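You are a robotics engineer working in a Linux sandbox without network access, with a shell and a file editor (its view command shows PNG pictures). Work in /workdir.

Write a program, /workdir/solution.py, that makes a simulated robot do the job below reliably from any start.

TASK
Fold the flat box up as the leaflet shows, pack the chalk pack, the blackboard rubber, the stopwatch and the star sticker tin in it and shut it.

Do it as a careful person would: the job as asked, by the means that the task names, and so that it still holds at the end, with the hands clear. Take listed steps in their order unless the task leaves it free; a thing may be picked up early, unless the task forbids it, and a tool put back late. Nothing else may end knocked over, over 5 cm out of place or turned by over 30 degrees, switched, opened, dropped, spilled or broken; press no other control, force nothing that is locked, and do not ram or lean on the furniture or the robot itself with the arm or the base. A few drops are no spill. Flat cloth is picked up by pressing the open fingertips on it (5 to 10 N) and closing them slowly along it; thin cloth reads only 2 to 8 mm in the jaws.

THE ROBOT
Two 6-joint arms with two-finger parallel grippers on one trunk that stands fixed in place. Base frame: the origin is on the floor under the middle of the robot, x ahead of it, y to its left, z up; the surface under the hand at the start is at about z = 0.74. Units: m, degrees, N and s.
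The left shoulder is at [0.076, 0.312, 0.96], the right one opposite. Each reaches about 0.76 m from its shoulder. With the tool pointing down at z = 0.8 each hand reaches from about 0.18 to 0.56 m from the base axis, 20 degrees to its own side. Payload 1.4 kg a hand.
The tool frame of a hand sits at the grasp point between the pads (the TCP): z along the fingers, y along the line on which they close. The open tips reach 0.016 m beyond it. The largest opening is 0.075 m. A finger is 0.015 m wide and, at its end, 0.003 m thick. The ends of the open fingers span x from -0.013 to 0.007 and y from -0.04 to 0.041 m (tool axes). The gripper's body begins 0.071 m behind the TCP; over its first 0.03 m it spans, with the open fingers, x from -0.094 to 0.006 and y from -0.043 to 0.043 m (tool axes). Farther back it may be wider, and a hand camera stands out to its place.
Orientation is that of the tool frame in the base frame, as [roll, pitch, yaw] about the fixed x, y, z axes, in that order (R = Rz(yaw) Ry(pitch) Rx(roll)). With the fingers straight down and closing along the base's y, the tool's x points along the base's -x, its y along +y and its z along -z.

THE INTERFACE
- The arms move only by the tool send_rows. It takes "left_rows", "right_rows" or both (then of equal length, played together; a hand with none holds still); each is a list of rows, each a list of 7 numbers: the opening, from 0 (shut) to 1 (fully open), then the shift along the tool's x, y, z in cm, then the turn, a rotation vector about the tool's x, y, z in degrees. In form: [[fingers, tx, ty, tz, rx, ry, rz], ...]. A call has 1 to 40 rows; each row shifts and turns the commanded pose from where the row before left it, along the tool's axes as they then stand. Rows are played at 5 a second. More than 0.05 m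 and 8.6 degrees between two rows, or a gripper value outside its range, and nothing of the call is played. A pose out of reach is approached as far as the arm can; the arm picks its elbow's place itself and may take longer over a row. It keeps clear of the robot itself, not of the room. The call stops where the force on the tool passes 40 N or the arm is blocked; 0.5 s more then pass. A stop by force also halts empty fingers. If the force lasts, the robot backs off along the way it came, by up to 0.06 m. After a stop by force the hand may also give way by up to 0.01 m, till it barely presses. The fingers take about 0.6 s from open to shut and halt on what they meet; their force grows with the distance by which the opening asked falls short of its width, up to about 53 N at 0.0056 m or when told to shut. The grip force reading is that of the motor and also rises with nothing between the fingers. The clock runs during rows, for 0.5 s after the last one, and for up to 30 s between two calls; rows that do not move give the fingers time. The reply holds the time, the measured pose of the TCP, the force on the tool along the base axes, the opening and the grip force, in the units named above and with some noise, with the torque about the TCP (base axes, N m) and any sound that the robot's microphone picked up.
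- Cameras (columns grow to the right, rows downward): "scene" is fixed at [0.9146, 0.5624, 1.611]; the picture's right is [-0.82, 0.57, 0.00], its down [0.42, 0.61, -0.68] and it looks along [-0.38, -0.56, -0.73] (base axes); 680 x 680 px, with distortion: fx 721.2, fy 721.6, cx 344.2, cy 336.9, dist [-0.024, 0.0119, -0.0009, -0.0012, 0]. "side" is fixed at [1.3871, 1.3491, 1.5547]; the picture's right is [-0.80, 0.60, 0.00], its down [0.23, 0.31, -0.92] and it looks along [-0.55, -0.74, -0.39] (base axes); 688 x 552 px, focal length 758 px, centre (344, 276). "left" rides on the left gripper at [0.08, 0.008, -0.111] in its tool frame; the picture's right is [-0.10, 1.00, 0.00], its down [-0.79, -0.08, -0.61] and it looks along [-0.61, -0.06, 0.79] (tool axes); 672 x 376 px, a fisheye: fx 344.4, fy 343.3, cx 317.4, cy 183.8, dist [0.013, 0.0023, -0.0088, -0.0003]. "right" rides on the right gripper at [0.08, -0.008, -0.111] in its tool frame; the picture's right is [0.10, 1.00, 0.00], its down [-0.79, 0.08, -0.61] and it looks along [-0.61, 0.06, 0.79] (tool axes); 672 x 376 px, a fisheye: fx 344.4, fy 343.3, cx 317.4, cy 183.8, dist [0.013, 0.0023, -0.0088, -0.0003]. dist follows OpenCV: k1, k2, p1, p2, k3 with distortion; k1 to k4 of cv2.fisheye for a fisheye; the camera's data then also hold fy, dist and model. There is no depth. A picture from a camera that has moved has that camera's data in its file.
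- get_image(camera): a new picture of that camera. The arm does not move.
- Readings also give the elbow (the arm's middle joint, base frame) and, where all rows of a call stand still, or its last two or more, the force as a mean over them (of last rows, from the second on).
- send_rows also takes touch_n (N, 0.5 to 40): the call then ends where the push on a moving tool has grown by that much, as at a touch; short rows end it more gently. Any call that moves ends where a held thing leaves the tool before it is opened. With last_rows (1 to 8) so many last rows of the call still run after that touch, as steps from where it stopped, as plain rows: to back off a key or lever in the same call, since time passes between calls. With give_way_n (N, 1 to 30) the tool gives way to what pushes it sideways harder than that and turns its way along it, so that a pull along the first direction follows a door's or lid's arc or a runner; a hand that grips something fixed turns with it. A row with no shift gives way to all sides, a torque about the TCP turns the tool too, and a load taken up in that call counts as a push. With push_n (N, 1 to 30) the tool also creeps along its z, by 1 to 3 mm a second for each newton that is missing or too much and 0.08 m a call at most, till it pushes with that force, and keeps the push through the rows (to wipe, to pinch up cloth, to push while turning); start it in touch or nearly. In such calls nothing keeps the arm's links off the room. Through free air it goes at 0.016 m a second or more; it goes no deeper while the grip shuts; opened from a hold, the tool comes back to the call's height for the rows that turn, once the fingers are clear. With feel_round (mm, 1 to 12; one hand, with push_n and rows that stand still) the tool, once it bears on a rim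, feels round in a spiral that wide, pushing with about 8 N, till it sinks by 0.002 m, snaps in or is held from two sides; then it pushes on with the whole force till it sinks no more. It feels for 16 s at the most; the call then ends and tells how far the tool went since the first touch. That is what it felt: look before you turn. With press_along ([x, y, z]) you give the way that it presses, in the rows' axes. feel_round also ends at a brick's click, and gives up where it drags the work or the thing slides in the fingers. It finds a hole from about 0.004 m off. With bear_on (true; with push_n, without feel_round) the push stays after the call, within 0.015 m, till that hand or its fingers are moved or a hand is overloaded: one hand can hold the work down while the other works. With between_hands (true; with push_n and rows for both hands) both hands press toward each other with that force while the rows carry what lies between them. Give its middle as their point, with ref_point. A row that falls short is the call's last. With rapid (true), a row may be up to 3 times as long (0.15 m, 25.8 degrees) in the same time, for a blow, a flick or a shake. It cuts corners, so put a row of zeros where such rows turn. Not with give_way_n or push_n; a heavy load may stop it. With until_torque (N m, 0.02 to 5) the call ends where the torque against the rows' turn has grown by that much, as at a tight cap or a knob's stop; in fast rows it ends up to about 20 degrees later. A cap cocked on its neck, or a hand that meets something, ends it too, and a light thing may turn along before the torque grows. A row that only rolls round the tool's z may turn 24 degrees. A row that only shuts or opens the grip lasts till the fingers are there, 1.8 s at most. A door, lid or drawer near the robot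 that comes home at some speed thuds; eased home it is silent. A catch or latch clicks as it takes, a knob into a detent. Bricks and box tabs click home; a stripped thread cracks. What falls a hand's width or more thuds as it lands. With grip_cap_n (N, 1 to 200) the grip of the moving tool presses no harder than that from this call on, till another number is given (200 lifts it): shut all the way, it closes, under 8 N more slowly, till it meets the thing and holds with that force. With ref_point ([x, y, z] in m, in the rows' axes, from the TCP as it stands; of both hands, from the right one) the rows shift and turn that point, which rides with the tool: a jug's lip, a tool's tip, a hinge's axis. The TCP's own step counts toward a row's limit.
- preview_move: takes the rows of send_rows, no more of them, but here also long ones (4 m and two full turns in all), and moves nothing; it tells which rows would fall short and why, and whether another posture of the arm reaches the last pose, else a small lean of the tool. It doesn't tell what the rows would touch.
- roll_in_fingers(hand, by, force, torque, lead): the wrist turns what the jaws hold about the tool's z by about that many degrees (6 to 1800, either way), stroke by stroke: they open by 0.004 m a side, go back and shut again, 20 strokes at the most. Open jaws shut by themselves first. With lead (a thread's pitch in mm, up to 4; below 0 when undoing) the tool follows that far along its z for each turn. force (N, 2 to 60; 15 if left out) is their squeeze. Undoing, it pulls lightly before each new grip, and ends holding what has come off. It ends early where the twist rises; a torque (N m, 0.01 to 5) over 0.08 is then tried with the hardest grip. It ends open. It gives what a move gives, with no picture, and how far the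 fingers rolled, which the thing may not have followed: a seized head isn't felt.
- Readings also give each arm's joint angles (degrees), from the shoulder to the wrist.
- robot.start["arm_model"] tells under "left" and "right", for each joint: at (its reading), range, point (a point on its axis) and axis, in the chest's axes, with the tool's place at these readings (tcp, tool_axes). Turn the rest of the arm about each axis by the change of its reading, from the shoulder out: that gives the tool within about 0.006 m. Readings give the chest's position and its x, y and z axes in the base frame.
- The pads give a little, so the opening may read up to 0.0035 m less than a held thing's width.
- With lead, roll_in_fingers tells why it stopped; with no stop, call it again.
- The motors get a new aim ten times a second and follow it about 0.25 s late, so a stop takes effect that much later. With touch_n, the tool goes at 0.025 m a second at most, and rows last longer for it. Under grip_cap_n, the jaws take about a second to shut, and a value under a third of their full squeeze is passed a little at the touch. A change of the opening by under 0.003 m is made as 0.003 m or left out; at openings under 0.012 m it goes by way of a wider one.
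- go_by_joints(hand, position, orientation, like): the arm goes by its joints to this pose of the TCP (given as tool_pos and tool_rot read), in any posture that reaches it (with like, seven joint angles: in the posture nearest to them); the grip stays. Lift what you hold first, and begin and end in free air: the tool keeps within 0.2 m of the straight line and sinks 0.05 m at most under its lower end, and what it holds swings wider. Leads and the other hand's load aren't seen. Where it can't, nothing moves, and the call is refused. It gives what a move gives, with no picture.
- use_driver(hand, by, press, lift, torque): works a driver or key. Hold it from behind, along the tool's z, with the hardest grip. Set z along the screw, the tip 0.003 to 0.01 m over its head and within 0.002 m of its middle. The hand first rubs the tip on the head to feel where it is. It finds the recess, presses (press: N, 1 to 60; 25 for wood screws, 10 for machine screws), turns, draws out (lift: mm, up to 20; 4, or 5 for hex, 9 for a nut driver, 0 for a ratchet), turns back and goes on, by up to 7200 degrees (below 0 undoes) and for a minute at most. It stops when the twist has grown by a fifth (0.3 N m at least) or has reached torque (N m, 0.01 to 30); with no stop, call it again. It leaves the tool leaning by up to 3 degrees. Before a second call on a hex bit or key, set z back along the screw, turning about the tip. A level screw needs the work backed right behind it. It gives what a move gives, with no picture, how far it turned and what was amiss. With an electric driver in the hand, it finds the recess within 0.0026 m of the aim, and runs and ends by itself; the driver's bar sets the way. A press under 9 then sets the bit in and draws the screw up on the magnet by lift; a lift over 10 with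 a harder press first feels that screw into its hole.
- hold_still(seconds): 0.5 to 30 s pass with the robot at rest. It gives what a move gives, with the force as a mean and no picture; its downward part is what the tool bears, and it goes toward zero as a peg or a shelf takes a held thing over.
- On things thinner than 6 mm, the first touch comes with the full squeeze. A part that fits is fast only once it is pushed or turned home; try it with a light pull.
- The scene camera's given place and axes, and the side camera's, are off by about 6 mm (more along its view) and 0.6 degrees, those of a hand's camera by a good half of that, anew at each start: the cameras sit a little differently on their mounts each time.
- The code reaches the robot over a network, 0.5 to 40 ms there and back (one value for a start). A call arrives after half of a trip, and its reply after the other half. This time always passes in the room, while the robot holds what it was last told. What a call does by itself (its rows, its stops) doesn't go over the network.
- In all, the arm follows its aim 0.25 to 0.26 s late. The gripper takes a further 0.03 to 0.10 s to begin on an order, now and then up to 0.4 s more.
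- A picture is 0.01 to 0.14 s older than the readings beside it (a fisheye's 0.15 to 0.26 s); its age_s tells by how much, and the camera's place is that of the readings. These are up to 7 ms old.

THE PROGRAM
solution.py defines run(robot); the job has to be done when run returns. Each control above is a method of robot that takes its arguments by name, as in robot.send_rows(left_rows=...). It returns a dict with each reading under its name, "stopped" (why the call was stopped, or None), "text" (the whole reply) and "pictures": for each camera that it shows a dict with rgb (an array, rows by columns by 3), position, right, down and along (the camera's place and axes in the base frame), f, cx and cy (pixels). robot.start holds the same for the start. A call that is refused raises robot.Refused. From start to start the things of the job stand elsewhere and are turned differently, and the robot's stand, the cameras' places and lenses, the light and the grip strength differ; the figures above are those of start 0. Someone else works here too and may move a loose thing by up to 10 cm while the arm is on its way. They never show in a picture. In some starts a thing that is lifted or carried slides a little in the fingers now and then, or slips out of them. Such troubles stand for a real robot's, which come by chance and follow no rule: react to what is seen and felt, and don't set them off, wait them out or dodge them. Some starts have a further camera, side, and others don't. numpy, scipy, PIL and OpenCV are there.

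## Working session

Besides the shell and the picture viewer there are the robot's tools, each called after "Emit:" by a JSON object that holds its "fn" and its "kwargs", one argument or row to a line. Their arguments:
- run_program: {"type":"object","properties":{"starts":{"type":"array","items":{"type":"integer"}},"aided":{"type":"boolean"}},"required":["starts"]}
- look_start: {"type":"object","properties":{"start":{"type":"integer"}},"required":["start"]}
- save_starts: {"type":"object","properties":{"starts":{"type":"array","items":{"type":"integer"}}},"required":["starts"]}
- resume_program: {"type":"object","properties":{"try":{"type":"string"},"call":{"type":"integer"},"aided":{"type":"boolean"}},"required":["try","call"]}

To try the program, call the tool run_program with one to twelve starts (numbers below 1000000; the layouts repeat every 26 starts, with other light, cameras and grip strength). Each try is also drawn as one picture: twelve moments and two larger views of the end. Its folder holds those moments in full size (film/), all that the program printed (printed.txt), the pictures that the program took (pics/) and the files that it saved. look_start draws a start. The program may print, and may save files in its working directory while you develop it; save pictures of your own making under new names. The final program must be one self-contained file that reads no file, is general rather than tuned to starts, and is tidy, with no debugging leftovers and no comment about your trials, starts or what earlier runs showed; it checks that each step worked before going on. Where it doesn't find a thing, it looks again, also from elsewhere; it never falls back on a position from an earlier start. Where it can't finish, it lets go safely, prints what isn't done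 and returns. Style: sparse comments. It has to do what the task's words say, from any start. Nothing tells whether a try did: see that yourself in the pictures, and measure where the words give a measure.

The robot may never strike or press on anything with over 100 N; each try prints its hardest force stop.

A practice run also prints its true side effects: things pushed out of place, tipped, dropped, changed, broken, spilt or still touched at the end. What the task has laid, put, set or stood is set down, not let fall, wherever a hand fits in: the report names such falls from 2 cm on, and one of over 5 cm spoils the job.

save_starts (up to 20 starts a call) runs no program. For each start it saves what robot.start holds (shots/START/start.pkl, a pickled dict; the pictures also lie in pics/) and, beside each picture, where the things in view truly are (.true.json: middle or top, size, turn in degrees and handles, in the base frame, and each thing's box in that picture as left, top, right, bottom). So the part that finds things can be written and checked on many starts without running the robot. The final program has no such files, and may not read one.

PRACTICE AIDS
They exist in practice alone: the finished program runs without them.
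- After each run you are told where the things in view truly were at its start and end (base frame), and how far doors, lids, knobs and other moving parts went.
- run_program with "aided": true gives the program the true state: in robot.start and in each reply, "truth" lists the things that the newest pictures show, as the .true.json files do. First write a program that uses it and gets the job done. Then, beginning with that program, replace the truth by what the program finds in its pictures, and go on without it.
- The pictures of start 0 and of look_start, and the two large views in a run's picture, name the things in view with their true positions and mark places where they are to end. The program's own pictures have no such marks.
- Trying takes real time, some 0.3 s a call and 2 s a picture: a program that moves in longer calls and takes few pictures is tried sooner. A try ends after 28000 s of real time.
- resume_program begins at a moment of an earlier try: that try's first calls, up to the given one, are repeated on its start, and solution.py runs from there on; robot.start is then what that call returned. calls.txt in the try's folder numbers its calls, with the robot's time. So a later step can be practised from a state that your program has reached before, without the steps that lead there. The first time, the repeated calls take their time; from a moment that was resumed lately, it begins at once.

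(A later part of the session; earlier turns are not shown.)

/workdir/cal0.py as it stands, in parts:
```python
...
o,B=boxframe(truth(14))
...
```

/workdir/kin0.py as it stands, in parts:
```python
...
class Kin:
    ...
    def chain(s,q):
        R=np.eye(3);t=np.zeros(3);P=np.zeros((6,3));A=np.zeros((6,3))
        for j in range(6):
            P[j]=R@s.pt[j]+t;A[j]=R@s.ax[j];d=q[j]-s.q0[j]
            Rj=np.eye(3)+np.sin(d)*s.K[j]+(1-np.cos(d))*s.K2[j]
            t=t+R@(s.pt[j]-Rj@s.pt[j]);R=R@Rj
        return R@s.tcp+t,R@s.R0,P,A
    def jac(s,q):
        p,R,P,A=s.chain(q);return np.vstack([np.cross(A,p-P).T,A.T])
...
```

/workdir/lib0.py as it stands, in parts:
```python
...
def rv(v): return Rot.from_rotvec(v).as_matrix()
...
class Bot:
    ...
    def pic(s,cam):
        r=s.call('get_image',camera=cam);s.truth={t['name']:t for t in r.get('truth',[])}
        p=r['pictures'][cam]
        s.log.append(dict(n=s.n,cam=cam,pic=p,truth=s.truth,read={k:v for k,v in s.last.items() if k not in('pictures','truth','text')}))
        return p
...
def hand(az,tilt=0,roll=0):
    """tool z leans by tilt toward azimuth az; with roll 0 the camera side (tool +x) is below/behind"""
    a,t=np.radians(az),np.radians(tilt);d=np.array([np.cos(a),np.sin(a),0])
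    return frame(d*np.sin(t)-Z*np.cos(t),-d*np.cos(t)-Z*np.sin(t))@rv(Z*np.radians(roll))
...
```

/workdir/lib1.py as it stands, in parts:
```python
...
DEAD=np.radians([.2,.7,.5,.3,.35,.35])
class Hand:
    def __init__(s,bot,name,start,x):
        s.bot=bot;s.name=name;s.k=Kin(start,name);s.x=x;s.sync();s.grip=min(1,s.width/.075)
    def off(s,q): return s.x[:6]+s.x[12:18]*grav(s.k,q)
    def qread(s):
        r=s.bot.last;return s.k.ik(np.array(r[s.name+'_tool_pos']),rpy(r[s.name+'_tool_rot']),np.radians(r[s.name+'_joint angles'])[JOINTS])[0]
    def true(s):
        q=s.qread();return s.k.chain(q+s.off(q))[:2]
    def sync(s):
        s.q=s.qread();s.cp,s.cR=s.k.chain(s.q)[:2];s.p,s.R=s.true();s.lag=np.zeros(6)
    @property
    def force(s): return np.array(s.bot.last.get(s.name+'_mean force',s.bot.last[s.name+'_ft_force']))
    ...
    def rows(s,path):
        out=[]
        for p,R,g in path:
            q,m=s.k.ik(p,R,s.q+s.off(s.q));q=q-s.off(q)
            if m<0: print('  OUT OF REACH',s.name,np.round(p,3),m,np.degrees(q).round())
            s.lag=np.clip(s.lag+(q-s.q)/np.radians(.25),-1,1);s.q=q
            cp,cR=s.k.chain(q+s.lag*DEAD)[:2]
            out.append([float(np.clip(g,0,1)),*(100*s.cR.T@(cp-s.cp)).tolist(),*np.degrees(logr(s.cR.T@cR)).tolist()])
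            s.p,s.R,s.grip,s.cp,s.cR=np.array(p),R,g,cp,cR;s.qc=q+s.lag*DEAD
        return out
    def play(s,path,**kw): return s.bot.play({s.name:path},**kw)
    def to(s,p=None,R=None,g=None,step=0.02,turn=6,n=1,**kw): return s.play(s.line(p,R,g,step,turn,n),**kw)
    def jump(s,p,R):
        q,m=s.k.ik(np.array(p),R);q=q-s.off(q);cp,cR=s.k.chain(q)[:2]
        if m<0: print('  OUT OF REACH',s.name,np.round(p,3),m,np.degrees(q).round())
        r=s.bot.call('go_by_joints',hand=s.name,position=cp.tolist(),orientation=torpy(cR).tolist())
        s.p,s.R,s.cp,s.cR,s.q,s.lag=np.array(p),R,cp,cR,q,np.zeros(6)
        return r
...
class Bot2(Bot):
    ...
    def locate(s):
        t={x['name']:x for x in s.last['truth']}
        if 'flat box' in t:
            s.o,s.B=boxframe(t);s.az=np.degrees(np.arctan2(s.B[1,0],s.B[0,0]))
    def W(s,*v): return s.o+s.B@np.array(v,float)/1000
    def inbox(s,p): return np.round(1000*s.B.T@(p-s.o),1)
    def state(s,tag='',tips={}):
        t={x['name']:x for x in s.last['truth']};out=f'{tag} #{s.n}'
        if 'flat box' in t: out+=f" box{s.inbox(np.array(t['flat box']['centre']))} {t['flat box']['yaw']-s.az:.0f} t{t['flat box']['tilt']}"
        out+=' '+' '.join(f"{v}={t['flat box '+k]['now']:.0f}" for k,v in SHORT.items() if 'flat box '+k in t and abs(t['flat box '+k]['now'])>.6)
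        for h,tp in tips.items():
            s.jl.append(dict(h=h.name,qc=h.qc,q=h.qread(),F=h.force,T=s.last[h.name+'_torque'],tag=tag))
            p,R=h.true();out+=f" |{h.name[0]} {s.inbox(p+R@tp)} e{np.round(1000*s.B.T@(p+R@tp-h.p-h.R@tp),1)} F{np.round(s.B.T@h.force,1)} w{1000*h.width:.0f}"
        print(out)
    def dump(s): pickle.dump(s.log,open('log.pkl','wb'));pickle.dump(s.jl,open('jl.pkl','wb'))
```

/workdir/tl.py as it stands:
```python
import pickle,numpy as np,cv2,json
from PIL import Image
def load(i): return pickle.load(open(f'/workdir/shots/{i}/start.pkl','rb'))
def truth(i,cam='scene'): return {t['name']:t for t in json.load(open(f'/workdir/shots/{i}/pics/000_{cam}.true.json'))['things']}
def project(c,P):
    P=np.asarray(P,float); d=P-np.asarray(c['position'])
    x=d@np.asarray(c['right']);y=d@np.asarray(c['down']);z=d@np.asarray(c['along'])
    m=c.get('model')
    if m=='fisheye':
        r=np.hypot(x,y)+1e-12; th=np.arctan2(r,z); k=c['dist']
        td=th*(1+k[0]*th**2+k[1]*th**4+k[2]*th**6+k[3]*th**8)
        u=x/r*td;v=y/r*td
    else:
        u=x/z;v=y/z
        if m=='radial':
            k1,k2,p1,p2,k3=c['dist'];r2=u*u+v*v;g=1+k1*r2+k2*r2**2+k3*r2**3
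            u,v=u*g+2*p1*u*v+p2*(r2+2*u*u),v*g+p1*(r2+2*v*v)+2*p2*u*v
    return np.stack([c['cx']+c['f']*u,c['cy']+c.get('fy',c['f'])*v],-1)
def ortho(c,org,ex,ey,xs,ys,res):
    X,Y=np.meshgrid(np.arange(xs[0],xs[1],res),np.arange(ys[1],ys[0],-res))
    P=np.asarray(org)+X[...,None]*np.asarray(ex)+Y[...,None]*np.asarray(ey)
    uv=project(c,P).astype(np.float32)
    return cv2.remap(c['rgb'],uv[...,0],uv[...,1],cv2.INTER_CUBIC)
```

```bash
cd /workdir
python3 - <<'EOF'
s=open('lib1.py').read()
s=s.replace("        for p,R,g in path:\n            q,m","        for p,R,g,*F in path:\n            if F: s.F,s.at=F\n            q,m")
s=s.replace("cp,cR=s.k.chain(q+s.lag*DEAD)[:2]","J=s.k.jac(q);s.qc=q+s.lag*DEAD+J.T@np.r_[s.F,np.cross(R@s.at,s.F)]/KP\n            cp,cR=s.k.chain(s.qc)[:2]")
s=s.replace(";s.qc=q+s.lag*DEAD\n","\n")
s=s.replace("s.lag=np.zeros(6)\n","s.lag=np.zeros(6);s.F=np.zeros(3);s.at=np.zeros(3)\n")
s=s.replace("class Hand:","KP=np.array([80,80,80,20,12,12.])\nclass Hand:")
open('lib1.py','w').write(s)
EOF
cat > e2.py <<'EOF'
TZ=.0145
def run(robot):
    np.set_printoptions(suppress=True)
    b=Bot2(robot,14);L,R=b.L,b.R
    try:
        L.jump([0.3,0.3,0.93],hand(0))
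        R0=hand(b.az+90)
        R.jump(b.W(100,0,60),R0)
        TIP=np.array([0,0,TZ]);IN=np.array([0,-1,0])*np.sign(R0[:,1]@b.B[:,0])
        for cap,N in ((8,15),(14,20),(14,20)):
            b.locate()
            Rr=lambda a: rv(-b.B[:,1]*np.radians(a))@R0
            def at(a,w,g,N,z=3,x=83):
                t=TIP+IN*w/2000
                return (b.W(x,0,z)-Rr(a)@t,Rr(a),g,-Z*N,t)
            def st(tag):
                w=R.width;p,Rt=R.true();b.state(tag+' in%s'%b.inbox(p+Rt@(TIP+IN*w/2)),{R:TIP-IN*w/2})
            R.play([at(-2.5,73,73/75,0,z) for z in (40,30,20,12,7,4,3)]);R.play([at(-2.5,73,73/75,N*k/4) for k in range(1,5)]);st('press')
            R.play([at(-2.5,69,.3,N)]*8,grip_cap_n=cap);st('cap %d'%cap)
            for a in (0,3,6,9,12,15,18,22,26,30,35,40):
                al=np.radians(a*1.25+3);w=np.hypot(18.5+49.3*np.cos(al),49.3*np.sin(al)-3)
                R.play([at(a,w,.3,N)]*2);st('roll %d'%a)
                t={x['name']:x for x in b.last['truth']}['flat box right side']['now']
                if a==12: b.pic('right')
                if a>5 and t<a*.5: break
            R.play([at(a,w,1,N*k/3) for k in (3,3,2,1,0)]);R.to(R.p+.05*Z);R.to(R=R0);b.state('up')
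    finally: b.dump()
EOF
cat lib0.py kin0.py lib1.py e2.py > solution.py; python3 mock.py 14 2>&1| grep 'OUT\|MOCK\|Error' | head -3
```

```text
MOCK END 20.999999999999957
```

Emit:
{"fn": "run_program", "kwargs": {
  "starts": [14],
  "aided": true
}}

```text
start 14: the program ran to its end; ended at 51 s after 39 calls; force stops 0; side effects: none; picture: runs/011_start14/film.png
truly, at the start (base frame, m): flat box middle [0.364, -0.112, 0.741], turned -132.0 degrees; chalk pack middle [0.488, 0.113, 0.754], turned 51.0 degrees; flat box inside top [0.366, -0.113, 0.743], turned -132.0 degrees; blackboard rubber middle [0.558, 0.051, 0.754], turned 44.0 degrees; stopwatch middle [0.563, 0.197, 0.753], turned 58.0 degrees; star sticker tin middle [0.633, 0.132, 0.753], turned 33.0 degrees; flat box front wall middle [0.282, -0.038, 0.741], turned to -0.0 degrees (shut 90.0, open 0.0); flat box right side middle [0.28, -0.206, 0.741], turned to 0.0 degrees (shut 90.0, open 0.0); flat box wall top middle [0.261, -0.019, 0.741], turned to -0.0 degrees (shut 90.0, open 0.0); flat box left front ear middle [0.365, 0.057, 0.741], turned to -0.0 degrees (shut 90.0, open 0.0); flat box right front ear middle [0.196, -0.131, 0.741], turned to -0.0 degrees (shut 90.0, open 0.0); flat box inner wall middle [0.241, -0.001, 0.741], turned to -0.0 degrees (shut 90.0, open 0.0); flat box back wall middle [0.447, -0.187, 0.741], turned to -0.0 degrees (shut 90.0, open 0.0); flat box left side middle [0.449, -0.018, 0.741], turned to 0.0 degrees (shut 90.0, open 0.0); flat box right back ear middle [0.362, -0.28, 0.741], turned to 0.0 degrees (shut 90.0, open 0.0); desk things tray middle [0.558, 0.119, 0.746], turned 48.0 degrees
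truly, at the end (base frame, m): flat box middle [0.358, -0.123, 0.742], turned -131.0 degrees; chalk pack middle [0.488, 0.113, 0.754], turned 51.0 degrees; flat box inside top [0.359, -0.124, 0.743], turned -131.0 degrees; blackboard rubber middle [0.558, 0.051, 0.754], turned 44.0 degrees; stopwatch middle [0.563, 0.197, 0.753], turned 58.0 degrees; star sticker tin middle [0.633, 0.132, 0.753], turned 33.0 degrees; flat box right side middle [0.275, -0.218, 0.745], turned to 8.1 degrees (shut 90.0, open 0.0); flat box right front ear middle [0.19, -0.144, 0.745], turned to 0.0 degrees (shut 90.0, open 0.0); flat box right back ear middle [0.359, -0.29, 0.745], turned to 0.0 degrees (shut 90.0, open 0.0); flat box front wall middle [0.274, -0.05, 0.742], turned to 0.0 degrees (shut 90.0, open 0.0); flat box back wall middle [0.442, -0.196, 0.741], turned to -0.0 degrees (shut 90.0, open 0.0); flat box wall top middle [0.253, -0.031, 0.742], turned to -0.0 degrees (shut 90.0, open 0.0); flat box inner wall middle [0.232, -0.013, 0.742], turned to -0.0 degrees (shut 90.0, open 0.0); flat box right lid wing middle [0.448, -0.355, 0.742], turned to 0.0 degrees (shut 90.0, open 0.0); flat box left side middle [0.44, -0.028, 0.742], turned to 0.0 degrees (shut 90.0, open 0.0); flat box lid middle [0.522, -0.265, 0.741], turned to 0.0 degrees (shut 90.0, open 0.0)
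truly, parts that move: flat box front wall turns from 90 (shut) to 0 (open) degrees: -0 at the start, -0 to -0 on the way, 0 at the end; flat box right side turns from 90 (shut) to 0 (open) degrees: 0 at the start, 0 to 23.1 on the way, 8.1 at the end; flat box wall top turns from 90 (shut) to 0 (open) degrees: -0 at the start, -0 to -0 on the way, -0 at the end; flat box left front ear turns from 90 (shut) to 0 (open) degrees: -0 at the start, -0 to -0 on the way, -0 at the end; flat box right front ear turns from 90 (shut) to 0 (open) degrees: -0 at the start, -0 to -0 on the way, 0 at the end; flat box inner wall turns from 90 (shut) to 0 (open) degrees: -0 at the start, -0 to -0 on the way, -0 at the end; flat box back wall turns from 90 (shut) to 0 (open) degrees: -0 at the start, -0 to -0 on the way, -0 at the end; flat box left side turns from 90 (shut) to 0 (open) degrees: 0 at the start, 0 to 0 on the way, 0 at the end
8.8 -0.7  1.5] #7 box[ 1.4 -0.1  1. ] -0 t0 Rs=8 |r [154.2  -0.8   5.7] e[ 4.8 -0.8 -0.7] F[ 4.2 -0.9 14.8] w66
roll 6 in[88.3 -0.7  1.6] #8 box[ 1.4 -0.1  1. ] -0 t0 Rs=12 |r [153.2  -0.7   9.3] e[ 4.3 -0.7 -0.7] F[ 4.2 -0.5 13.7] w65
roll 9 in[90.9  0.4  2.1] #9 box[3.6 0.5 1. ] -0 t0  |r [141.9   0.2  10.7] e[ 0.3  0.2 -1.6] F[-0.9  0.5 11.6] w52
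up #12 box[3.6 0.5 2. ] -0 t0 
press in[88.  -1.   0.5] #14 box[0. 0. 1.] -1 t0  |r [162.4  -1.8  -1.2] e[ 5.8 -1.2 -1. ] F[-2.1 -0.9 22.6] w74
cap 14 in[88.3 -1.   0.9] #15 box[2.2 0.6 1. ] -1 t0  |r [155.5  -1.5  -0.9] e[ 4.5 -0.9 -0.9] F[ 1.7 -0.4 21.9] w67
roll 0 in[87.8 -1.3  1.1] #16 box[2.2 0.6 1. ] -1 t0 Rs=3 |r [155.   -1.8   2. ] e[ 4.5 -1.2 -1. ] F[ 4.2 -0.2 21.3] w67
roll 3 in[87.7 -1.1  0.9] #17 box[2.2 0.6 1. ] -1 t0 Rs=8 |r [154.5  -1.7   5.4] e[ 4.3 -1.1 -1.2] F[ 2.5  0.6 20.9] w67
roll 6 in[87.2 -1.2  1.4] #18 box[2.2 0.6 1. ] -1 t0 Rs=12 |r [153.4  -1.7   8.9] e[ 3.8 -1.2 -1.1] F[ 3.1 -0.6 19. ] w67
roll 9 in[86.7 -1.1  1.4] #19 box[2.2 0.6 1. ] -1 t0 Rs=16 |r [152.3  -1.6  12.1] e[ 3.4 -1.1 -1.3] F[ 3.6  0.5 18.7] w66
roll 12 in[86.1 -1.4  1.2] #20 box[2.2 0.6 1. ] -1 t0 Rs=20 |r [150.5  -1.9  15.5] e[ 2.7 -1.3 -1.2] F[ 2.8 -0.3 19.9] w66
roll 15 in[94.9  0.4  2.1] #22 box[5.7 1.1 1. ] 0 t0 Rs=6 |r [124.9  -0.2   9.9] e[-5.   0.2 -5.6] F[-3.5  0.8 14.3] w31
up #25 box[6.4 0.3 2. ] 0 t0 Rs=6
press in[87.  -1.5  0.3] #27 box[0. 0. 1.] 0 t0 Rs=6 |r [161.4  -2.9  -1.4] e[ 4.8 -1.7 -1.2] F[-1.8 -1.  24. ] w74
cap 14 in[87.  -1.9  1.1] #28 box[0.8 0.7 1. ] 0 t0 Rs=6 |r [154.7  -2.9  -0.5] e[ 3.4 -1.8 -0.6] F[ 2.4 -0.2 21.8] w68
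roll 0 in[86.8 -1.8  1.1] #29 box[0.8 0.7 1. ] 0 t0 Rs=11 |r [154.   -2.8   2.4] e[ 3.5 -1.7 -0.6] F[ 3.7 -0.3 20.4] w67
roll 3 in[86.5 -1.9  1.4] #30 box[0.8 0.7 1. ] 0 t0 Rs=14 |r [153.4  -2.9   5.5] e[ 3.2 -1.8 -1. ] F[ 3.1 -0.5 19. ] w67
roll 6 in[86.1 -1.8  1.4] #31 box[0.8 0.7 1. ] 0 t0 Rs=18 |r [152.4  -2.9   8.6] e[ 2.8 -1.8 -1.4] F[ 2.7 -0.3 18.5] w67
roll 9 in[85.6 -1.6  1.6] #32 box[0.8 0.7 1. ] 0 t0 Rs=23 |r [150.7  -2.7  12.5] e[ 2.  -1.6 -0.9] F[ 2.9 -1.1 20.2] w66
roll 12 in[93.4 -0.9  1.5] #33 box[-2.1  0.9  1. ] 0 t0 Rs=8 |r [146.6  -1.6  14.4] e[ 4.3 -0.6 -1.2] F[ 2.1 -0.9 18.1] w55
roll 15 in[97.3 -0.5  1.9] #35 box[0.1 1.4 1. ] 0 t0 Rs=8 |r [131.6  -1.3  11.3] e[-0.5 -0.4 -4.9] F[ 0.7  0.1 15.6] w36
roll 18 in[100.6   0.1   2.2] #36 box[2.9 1.2 1. ] 0 t0 Rs=8 |r [122.5  -0.6   9.1] e[-2.6  0.1 -7.6] F[ 0.2  0.6 13.3] w23
up #39 box[2.3 2.  2. ] 0 t0 Rs=8
```

```bash
cd /workdir; ls
```

```text
a1.py
a2.py
a3.py
cal0.py
cal14.pkl
dev.py
e1.py
e2.py
fit0.py
fit1.py
fit14.pkl
kin0.py
lib0.py
lib1.py
mock.py
pics
runs
sheet.py
shots
solution.py
start0
tl.py
v
```

```bash
cd /workdir; cat lib0.py kin0.py lib1.py e2.py
```

```text
import time, pickle
import numpy as np, cv2
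from scipy.spatial.transform import Rotation as Rot
Z=np.array([0,0,1.])
def rpy(a): return Rot.from_euler('xyz',a,degrees=True).as_matrix()
def torpy(R): return Rot.from_matrix(R).as_euler('xyz',degrees=True)
def rv(v): return Rot.from_rotvec(v).as_matrix()
def logr(R): return Rot.from_matrix(R).as_rotvec()
def unit(v): v=np.asarray(v,float); return v/np.linalg.norm(v)
def frame(z,x):
    z=unit(z); x=unit(np.asarray(x,float)-z*np.dot(x,z)); return np.column_stack([x,np.cross(z,x),z])
class Arm:
    def __init__(s,bot,name):
        s.bot=bot;s.name=name;s.sync();s.grip=min(1,bot.last[name+'_grip_width']/0.075)
    def sync(s): s.p,s.R=s.pos,s.rot
    @property
    def pos(s): return np.array(s.bot.last[s.name+'_tool_pos'])
    @property
    def rot(s): return rpy(s.bot.last[s.name+'_tool_rot'])
    @property
    def q(s): return np.array(s.bot.last[s.name+'_joint angles'])
    @property
    def force(s): return np.array(s.bot.last.get(s.name+'_mean force',s.bot.last[s.name+'_ft_force']))
    @property
    def width(s): return s.bot.last[s.name+'_grip_width']
    def line(s,p=None,R=None,g=None,step=0.02,turn=7,n=1,start=None):
        p0,R0,g0=start or (s.p,s.R,s.grip)
        p=p0 if p is None else np.asarray(p,float);R=R0 if R is None else R;g=g0 if g is None else g
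        w=logr(R0.T@R)
        n=max(n,int(np.ceil(np.linalg.norm(p-p0)/step)),int(np.ceil(np.degrees(np.linalg.norm(w))/turn)))
        return [(p0+(p-p0)*k/n,R0@rv(w*k/n),g0+(g-g0)*k/n) for k in range(1,n+1)]
    def rows(s,path):
        out=[]
        for p,R,g in path:
            out.append([float(np.clip(g,0,1)),*(100*s.R.T@(p-s.p)).tolist(),*np.degrees(logr(s.R.T@R)).tolist()])
            s.p,s.R,s.grip=np.array(p),R,g
        return out
    def play(s,path,**kw): return s.bot.play({s.name:path},**kw)
    def to(s,p=None,R=None,g=None,step=0.02,turn=7,n=1,**kw): return s.play(s.line(p,R,g,step,turn,n),**kw)
    def jump(s,p,R,**kw):
        r=s.bot.call('go_by_joints',hand=s.name,position=list(map(float,p)),orientation=list(map(float,torpy(R))),**kw)
        s.p,s.R=np.array(p,float),R
        return r
class Bot:
    def __init__(s,robot):
        s.robot=robot;s.last=robot.start;s.n=0;s.log=[]
        s.L=Arm(s,'left');s.R=Arm(s,'right');s.arms={'left':s.L,'right':s.R}
    def call(s,f,**kw):
        r=getattr(s.robot,f)(**kw);s.n+=1
        if 'time_s' in r and 'left_tool_pos' in r: s.last=r
        if r.get('stopped'): print('  stopped',s.n,r['stopped'])
        return r
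    def pic(s,cam):
        r=s.call('get_image',camera=cam);s.truth={t['name']:t for t in r.get('truth',[])}
        p=r['pictures'][cam]
        s.log.append(dict(n=s.n,cam=cam,pic=p,truth=s.truth,read={k:v for k,v in s.last.items() if k not in('pictures','truth','text')}))
        return p
    def play(s,paths,**kw):
        n=max(len(p) for p in paths.values())
        paths={k:p+[p[-1]]*(n-len(p)) for k,p in paths.items()}
        for i in range(0,n,40):
            r=s.call('send_rows',**{k+'_rows':s.arms[k].rows(p[i:i+40]) for k,p in paths.items()},**kw)
            if r['stopped']:
                for k in paths: s.arms[k].sync()
                break
        return r
    def show(s,tag=''):
        for a in (s.L,s.R):
            print(tag,s.n,a.name[0],'p',a.pos,'err',np.round(1000*(a.pos-a.p),1),np.round(np.degrees(logr(a.rot@a.R.T)),1),'F',a.force,'w',a.width)
    def dump(s): pickle.dump(s.log,open('log.pkl','wb'))
def hand(az,tilt=0,roll=0):
    """tool z leans by tilt toward azimuth az; with roll 0 the camera side (tool +x) is below/behind"""
    a,t=np.radians(az),np.radians(tilt);d=np.array([np.cos(a),np.sin(a),0])
    return frame(d*np.sin(t)-Z*np.cos(t),-d*np.cos(t)-Z*np.sin(t))@rv(Z*np.radians(roll))
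def boxframe(truth):
    t=truth['flat box'];a=np.radians(t['yaw']);o=np.array(t['centre']);o[2]=0.74
    if 'flat box back wall' in truth and 'flat box front wall' in truth:
        d=np.array(truth['flat box back wall']['pivot'])-truth['flat box front wall']['pivot'];a=np.arctan2(d[1],d[0])-np.pi/2
    return o,rv(Z*a)
JOINTS=[0,1,3,4,5,6]
def skew(a): return np.array([[0,-a[2],a[1]],[a[2],0,-a[0]],[-a[1],a[0],0]])
class Kin:
    def __init__(s,start,name):
        m=start['arm_model'][name];c=np.array(start['chest position'])
        s.q0=np.radians(m['at'])[JOINTS];s.lim=np.radians(m['range'])[JOINTS]
        s.pt=np.array(m['point'])[JOINTS]+c;s.ax=np.array([unit(m['axis'][j]) for j in JOINTS])
        s.tcp=np.array(m['tcp'])+c;s.R0=frame(m['tool_axes'][2],m['tool_axes'][0])
        s.K=[skew(a) for a in s.ax];s.K2=[k@k for k in s.K]
    def chain(s,q):
        R=np.eye(3);t=np.zeros(3);P=np.zeros((6,3));A=np.zeros((6,3))
        for j in range(6):
            P[j]=R@s.pt[j]+t;A[j]=R@s.ax[j];d=q[j]-s.q0[j]
            Rj=np.eye(3)+np.sin(d)*s.K[j]+(1-np.cos(d))*s.K2[j]
            t=t+R@(s.pt[j]-Rj@s.pt[j]);R=R@Rj
        return R@s.tcp+t,R@s.R0,P,A
    def jac(s,q):
        p,R,P,A=s.chain(q);return np.vstack([np.cross(A,p-P).T,A.T])
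    def ik(s,p,R,q=None):
        if q is None:
            d=p-R@[0.044,0,0.17]-s.pt[0];q=np.radians([0,25,90,50,90,0]);q[0]=np.arctan2(d[1],d[0])*s.ax[0][2]
            _,Rq,_,A=s.chain(q);w=logr(R@Rq.T);q[5]=np.clip(w@A[5],-1.8,1.8)
        q=np.array(q,float)
        for _ in range(40):
            pc,Rc,P,A=s.chain(q);e=np.r_[p-pc,0.2*logr(R@Rc.T)]
            if e@e<1e-8: break
            J=np.vstack([np.cross(A,pc-P).T,0.2*A.T]);dq=np.linalg.solve(J.T@J+1e-4*np.eye(6),J.T@e)
            q+=dq*min(1,0.4/np.abs(dq).max())
        margin=np.degrees(np.minimum(q-s.lim[:,0],s.lim[:,1]-q).min())
        return q,(margin if e@e<1e-6 else -99)
def grav(k,q):
    p,R,P,A=k.chain(q)
    pts=[(1,(P[1]+P[2])/2,1.3),(2,(P[2]+P[3])/2,1.0),(3,(P[3]+P[4])/2,.45),(4,(P[4]+P[5])/2,.4),(5,p+R@[-.04,0,-.09],.8)]
    return np.array([sum(np.cross(c-P[j],-9.81*m*Z)@A[j] for l,c,m in pts if l>=j) for j in range(6)])
DEAD=np.radians([.2,.7,.5,.3,.35,.35])
KP=np.array([80,80,80,20,12,12.])
class Hand:
    def __init__(s,bot,name,start,x):
        s.bot=bot;s.name=name;s.k=Kin(start,name);s.x=x;s.sync();s.grip=min(1,s.width/.075)
    def off(s,q): return s.x[:6]+s.x[12:18]*grav(s.k,q)
    def qread(s):
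        r=s.bot.last;return s.k.ik(np.array(r[s.name+'_tool_pos']),rpy(r[s.name+'_tool_rot']),np.radians(r[s.name+'_joint angles'])[JOINTS])[0]
    def true(s):
        q=s.qread();return s.k.chain(q+s.off(q))[:2]
    def sync(s):
        s.q=s.qread();s.cp,s.cR=s.k.chain(s.q)[:2];s.p,s.R=s.true();s.lag=np.zeros(6);s.F=np.zeros(3);s.at=np.zeros(3)
    @property
    def force(s): return np.array(s.bot.last.get(s.name+'_mean force',s.bot.last[s.name+'_ft_force']))
    @property
    def width(s): return s.bot.last[s.name+'_grip_width']
    def line(s,p=None,R=None,g=None,step=0.02,turn=6,n=1,start=None):
        p0,R0,g0=start or (s.p,s.R,s.grip)
        p=p0 if p is None else np.asarray(p,float);R=R0 if R is None else R;g=g0 if g is None else g
        w=logr(R0.T@R)
        n=max(n,int(np.ceil(np.linalg.norm(p-p0)/step)),int(np.ceil(np.degrees(np.linalg.norm(w))/turn)))
        return [(p0+(p-p0)*k/n,R0@rv(w*k/n),g0+(g-g0)*k/n) for k in range(1,n+1)]
    def rows(s,path):
        out=[]
        for p,R,g,*F in path:
            if F: s.F,s.at=F
            q,m=s.k.ik(p,R,s.q+s.off(s.q));q=q-s.off(q)
            if m<0: print('  OUT OF REACH',s.name,np.round(p,3),m,np.degrees(q).round())
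            s.lag=np.clip(s.lag+(q-s.q)/np.radians(.25),-1,1);s.q=q
            J=s.k.jac(q);s.qc=q+s.lag*DEAD+J.T@np.r_[s.F,np.cross(R@s.at,s.F)]/KP
            cp,cR=s.k.chain(s.qc)[:2]
            out.append([float(np.clip(g,0,1)),*(100*s.cR.T@(cp-s.cp)).tolist(),*np.degrees(logr(s.cR.T@cR)).tolist()])
            s.p,s.R,s.grip,s.cp,s.cR=np.array(p),R,g,cp,cR
        return out
    def play(s,path,**kw): return s.bot.play({s.name:path},**kw)
    def to(s,p=None,R=None,g=None,step=0.02,turn=6,n=1,**kw): return s.play(s.line(p,R,g,step,turn,n),**kw)
    def jump(s,p,R):
        q,m=s.k.ik(np.array(p),R);q=q-s.off(q);cp,cR=s.k.chain(q)[:2]
        if m<0: print('  OUT OF REACH',s.name,np.round(p,3),m,np.degrees(q).round())
        r=s.bot.call('go_by_joints',hand=s.name,position=cp.tolist(),orientation=torpy(cR).tolist())
        s.p,s.R,s.cp,s.cR,s.q,s.lag=np.array(p),R,cp,cR,q,np.zeros(6)
        return r
SHORT={'left side':'Ls','right side':'Rs','front wall':'F','wall top':'T','inner wall':'I','back wall':'B','lid':'lid','lid flap':'tuck','left lid wing':'Lw','right lid wing':'Rw','left front ear':'LF','right front ear':'RF','left back ear':'LB','right back ear':'RB'}
class Bot2(Bot):
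    def __init__(s,robot,n):
        s.robot=robot;s.last=robot.start;s.n=0;s.log=[];s.jl=[]
        if 'left_tool_pos' not in s.last: s.last=robot.hold_still(seconds=.5)
        st=pickle.load(open(f'/workdir/shots/{n}/start.pkl','rb'));cal=pickle.load(open(f'/workdir/cal{n}.pkl','rb'))
        s.L=Hand(s,'left',st,cal['left']);s.R=Hand(s,'right',st,cal['right']);s.arms={'left':s.L,'right':s.R}
        s.locate()
    def locate(s):
        t={x['name']:x for x in s.last['truth']}
        if 'flat box' in t:
            s.o,s.B=boxframe(t);s.az=np.degrees(np.arctan2(s.B[1,0],s.B[0,0]))
    def W(s,*v): return s.o+s.B@np.array(v,float)/1000
    def inbox(s,p): return np.round(1000*s.B.T@(p-s.o),1)
    def state(s,tag='',tips={}):
        t={x['name']:x for x in s.last['truth']};out=f'{tag} #{s.n}'
        if 'flat box' in t: out+=f" box{s.inbox(np.array(t['flat box']['centre']))} {t['flat box']['yaw']-s.az:.0f} t{t['flat box']['tilt']}"
        out+=' '+' '.join(f"{v}={t['flat box '+k]['now']:.0f}" for k,v in SHORT.items() if 'flat box '+k in t and abs(t['flat box '+k]['now'])>.6)
        for h,tp in tips.items():
            s.jl.append(dict(h=h.name,qc=h.qc,q=h.qread(),F=h.force,T=s.last[h.name+'_torque'],tag=tag))
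            p,R=h.true();out+=f" |{h.name[0]} {s.inbox(p+R@tp)} e{np.round(1000*s.B.T@(p+R@tp-h.p-h.R@tp),1)} F{np.round(s.B.T@h.force,1)} w{1000*h.width:.0f}"
        print(out)
    def dump(s): pickle.dump(s.log,open('log.pkl','wb'));pickle.dump(s.jl,open('jl.pkl','wb'))
TZ=.0145
def run(robot):
    np.set_printoptions(suppress=True)
    b=Bot2(robot,14);L,R=b.L,b.R
    try:
        L.jump([0.3,0.3,0.93],hand(0))
        R0=hand(b.az+90)
        R.jump(b.W(100,0,60),R0)
        TIP=np.array([0,0,TZ]);IN=np.array([0,-1,0])*np.sign(R0[:,1]@b.B[:,0])
        for cap,N in ((8,15),(14,20),(14,20)):
            b.locate()
            Rr=lambda a: rv(-b.B[:,1]*np.radians(a))@R0
            def at(a,w,g,N,z=3,x=83):
                t=TIP+IN*w/2000
                return (b.W(x,0,z)-Rr(a)@t,Rr(a),g,-Z*N,t)
            def st(tag):
                w=R.width;p,Rt=R.true();b.state(tag+' in%s'%b.inbox(p+Rt@(TIP+IN*w/2)),{R:TIP-IN*w/2})
            R.play([at(-2.5,73,73/75,0,z) for z in (40,30,20,12,7,4,3)]);R.play([at(-2.5,73,73/75,N*k/4) for k in range(1,5)]);st('press')
            R.play([at(-2.5,69,.3,N)]*8,grip_cap_n=cap);st('cap %d'%cap)
            for a in (0,3,6,9,12,15,18,22,26,30,35,40):
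                al=np.radians(a*1.25+3);w=np.hypot(18.5+49.3*np.cos(al),49.3*np.sin(al)-3)
                R.play([at(a,w,.3,N)]*2);st('roll %d'%a)
                t={x['name']:x for x in b.last['truth']}['flat box right side']['now']
                if a==12: b.pic('right')
                if a>5 and t<a*.5: break
            R.play([at(a,w,1,N*k/3) for k in (3,3,2,1,0)]);R.to(R.p+.05*Z);R.to(R=R0);b.state('up')
    finally: b.dump()
```

View /workdir/start0/pics/000_scene.png

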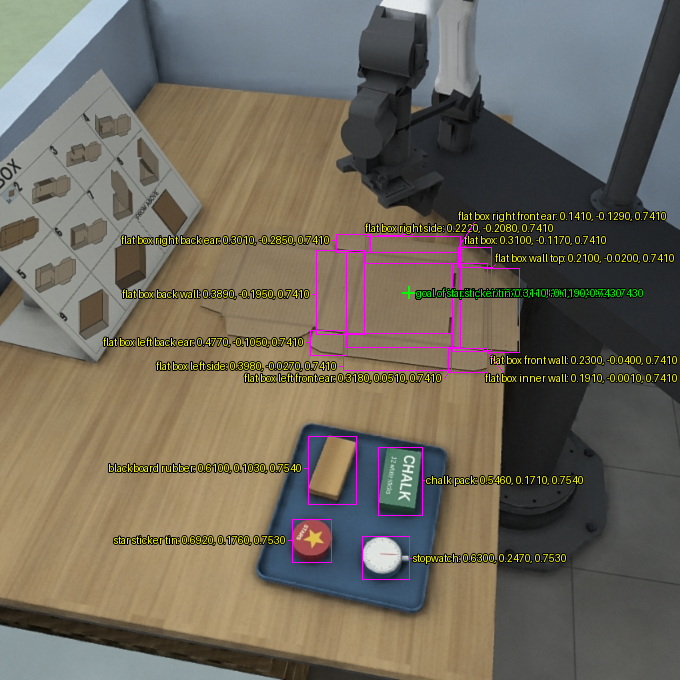

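```bash
cd /workdir; cat shots/14/pics/000_scene.true.json | python3 -c "
import json,sys
d=json.load(sys.stdin)
for t in (d if isinstance(d,list) else d.get('things',d)): print(t)
"; ls runs/011_start14; ls v
```

```text
{'name': 'flat box', 'centre': [0.364, -0.112, 0.741], 'size': [0.203, 0.173, 0.003], 'yaw': -132.0, 'tilt': 0, 'foot_top_z': [0.74, 0.743], 'box': [344, 296, 470, 386]}
{'name': 'chalk pack', 'centre': [0.488, 0.113, 0.754], 'size': [0.088, 0.048, 0.02], 'yaw': 51.0, 'tilt': 0, 'foot_top_z': [0.744, 0.764], 'box': [390, 415, 437, 477]}
{'name': 'flat box inside', 'top': [0.366, -0.113, 0.743], 'size': [0.176, 0.136], 'yaw': -132.0}
{'name': 'blackboard rubber', 'centre': [0.558, 0.051, 0.754], 'size': [0.09, 0.042, 0.021], 'yaw': 44.0, 'tilt': 0, 'foot_top_z': [0.744, 0.765], 'box': [322, 402, 373, 463]}
{'name': 'stopwatch', 'centre': [0.563, 0.197, 0.753], 'size': [0.05, 0.058, 0.018], 'yaw': 58.0, 'tilt': 0, 'foot_top_z': [0.744, 0.762], 'box': [371, 491, 418, 532]}
{'name': 'star sticker tin', 'centre': [0.633, 0.132, 0.753], 'size': [0.05, 0.05, 0.019], 'yaw': 33.0, 'tilt': 0, 'foot_top_z': [0.744, 0.763], 'box': [301, 472, 341, 513]}
{'name': 'flat box front wall', 'centre': [0.282, -0.038, 0.741], 'moves': 'turns', 'axis': [0.67, 0.74, 0.0], 'pivot': [0.3, -0.054, 0.741], 'now': -0.0, 'shut_open': [90.0, 0.0], 'box': [452, 312, 498, 392]}
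{'name': 'flat box right side', 'centre': [0.28, -0.206, 0.741], 'moves': 'turns', 'axis': [-0.74, 0.67, 0.0], 'pivot': [0.296, -0.188, 0.741], 'now': 0.0, 'shut_open': [90.0, 0.0], 'box': [378, 283, 472, 312]}
{'name': 'flat box wall top', 'centre': [0.261, -0.019, 0.741], 'moves': 'turns', 'axis': [0.67, 0.74, 0.0], 'pivot': [0.264, -0.022, 0.741], 'now': -0.0, 'shut_open': [90.0, 0.0], 'box': [484, 318, 501, 391]}
{'name': 'flat box left front ear', 'centre': [0.365, 0.057, 0.741], 'handles': [[0.342, 0.065, 0.741]], 'moves': 'turns', 'axis': [0.67, 0.74, 0.0], 'pivot': [0.387, 0.038, 0.741], 'now': -0.0, 'shut_open': [90.0, 0.0], 'box': [444, 386, 488, 411]}
{'name': 'flat box right front ear', 'centre': [0.196, -0.131, 0.741], 'handles': [[0.182, -0.112, 0.741]], 'moves': 'turns', 'axis': [0.67, 0.74, 0.0], 'pivot': [0.218, -0.151, 0.741], 'now': -0.0, 'shut_open': [90.0, 0.0], 'box': [468, 298, 503, 318]}
{'name': 'flat box inner wall', 'centre': [0.241, -0.001, 0.741], 'handles': [[0.229, 0.01, 0.741]], 'moves': 'turns', 'axis': [0.67, 0.74, 0.0], 'pivot': [0.259, -0.017, 0.741], 'now': -0.0, 'shut_open': [90.0, 0.0], 'box': [488, 318, 528, 397]}
{'name': 'flat box back wall', 'centre': [0.447, -0.187, 0.741], 'moves': 'turns', 'axis': [-0.67, -0.74, 0.0], 'pivot': [0.429, -0.17, 0.741], 'now': -0.0, 'shut_open': [90.0, 0.0], 'box': [314, 292, 376, 365]}
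{'name': 'flat box left side', 'centre': [0.449, -0.018, 0.741], 'moves': 'turns', 'axis': [0.74, -0.67, 0.0], 'pivot': [0.432, -0.037, 0.741], 'now': 0.0, 'shut_open': [90.0, 0.0], 'box': [336, 364, 449, 407]}
{'name': 'flat box right back ear', 'centre': [0.362, -0.28, 0.741], 'handles': [[0.381, -0.291, 0.741]], 'moves': 'turns', 'axis': [-0.67, -0.74, 0.0], 'pivot': [0.341, -0.262, 0.741], 'now': 0.0, 'shut_open': [90.0, 0.0], 'box': [349, 281, 384, 296]}
{'name': 'desk things tray', 'centre': [0.558, 0.119, 0.746], 'size': [0.24, 0.21, 0.012], 'yaw': 48.0, 'tilt': 0, 'foot_top_z': [0.74, 0.752], 'box': [262, 392, 462, 568]}
calls.txt
film
film.png
jl.pkl
log.pkl
pics
printed.txt
solution.py
a.png
b.png
sheet0.png
sheet1.png
sheet2.png
sheet3.png
sheet4.png
```

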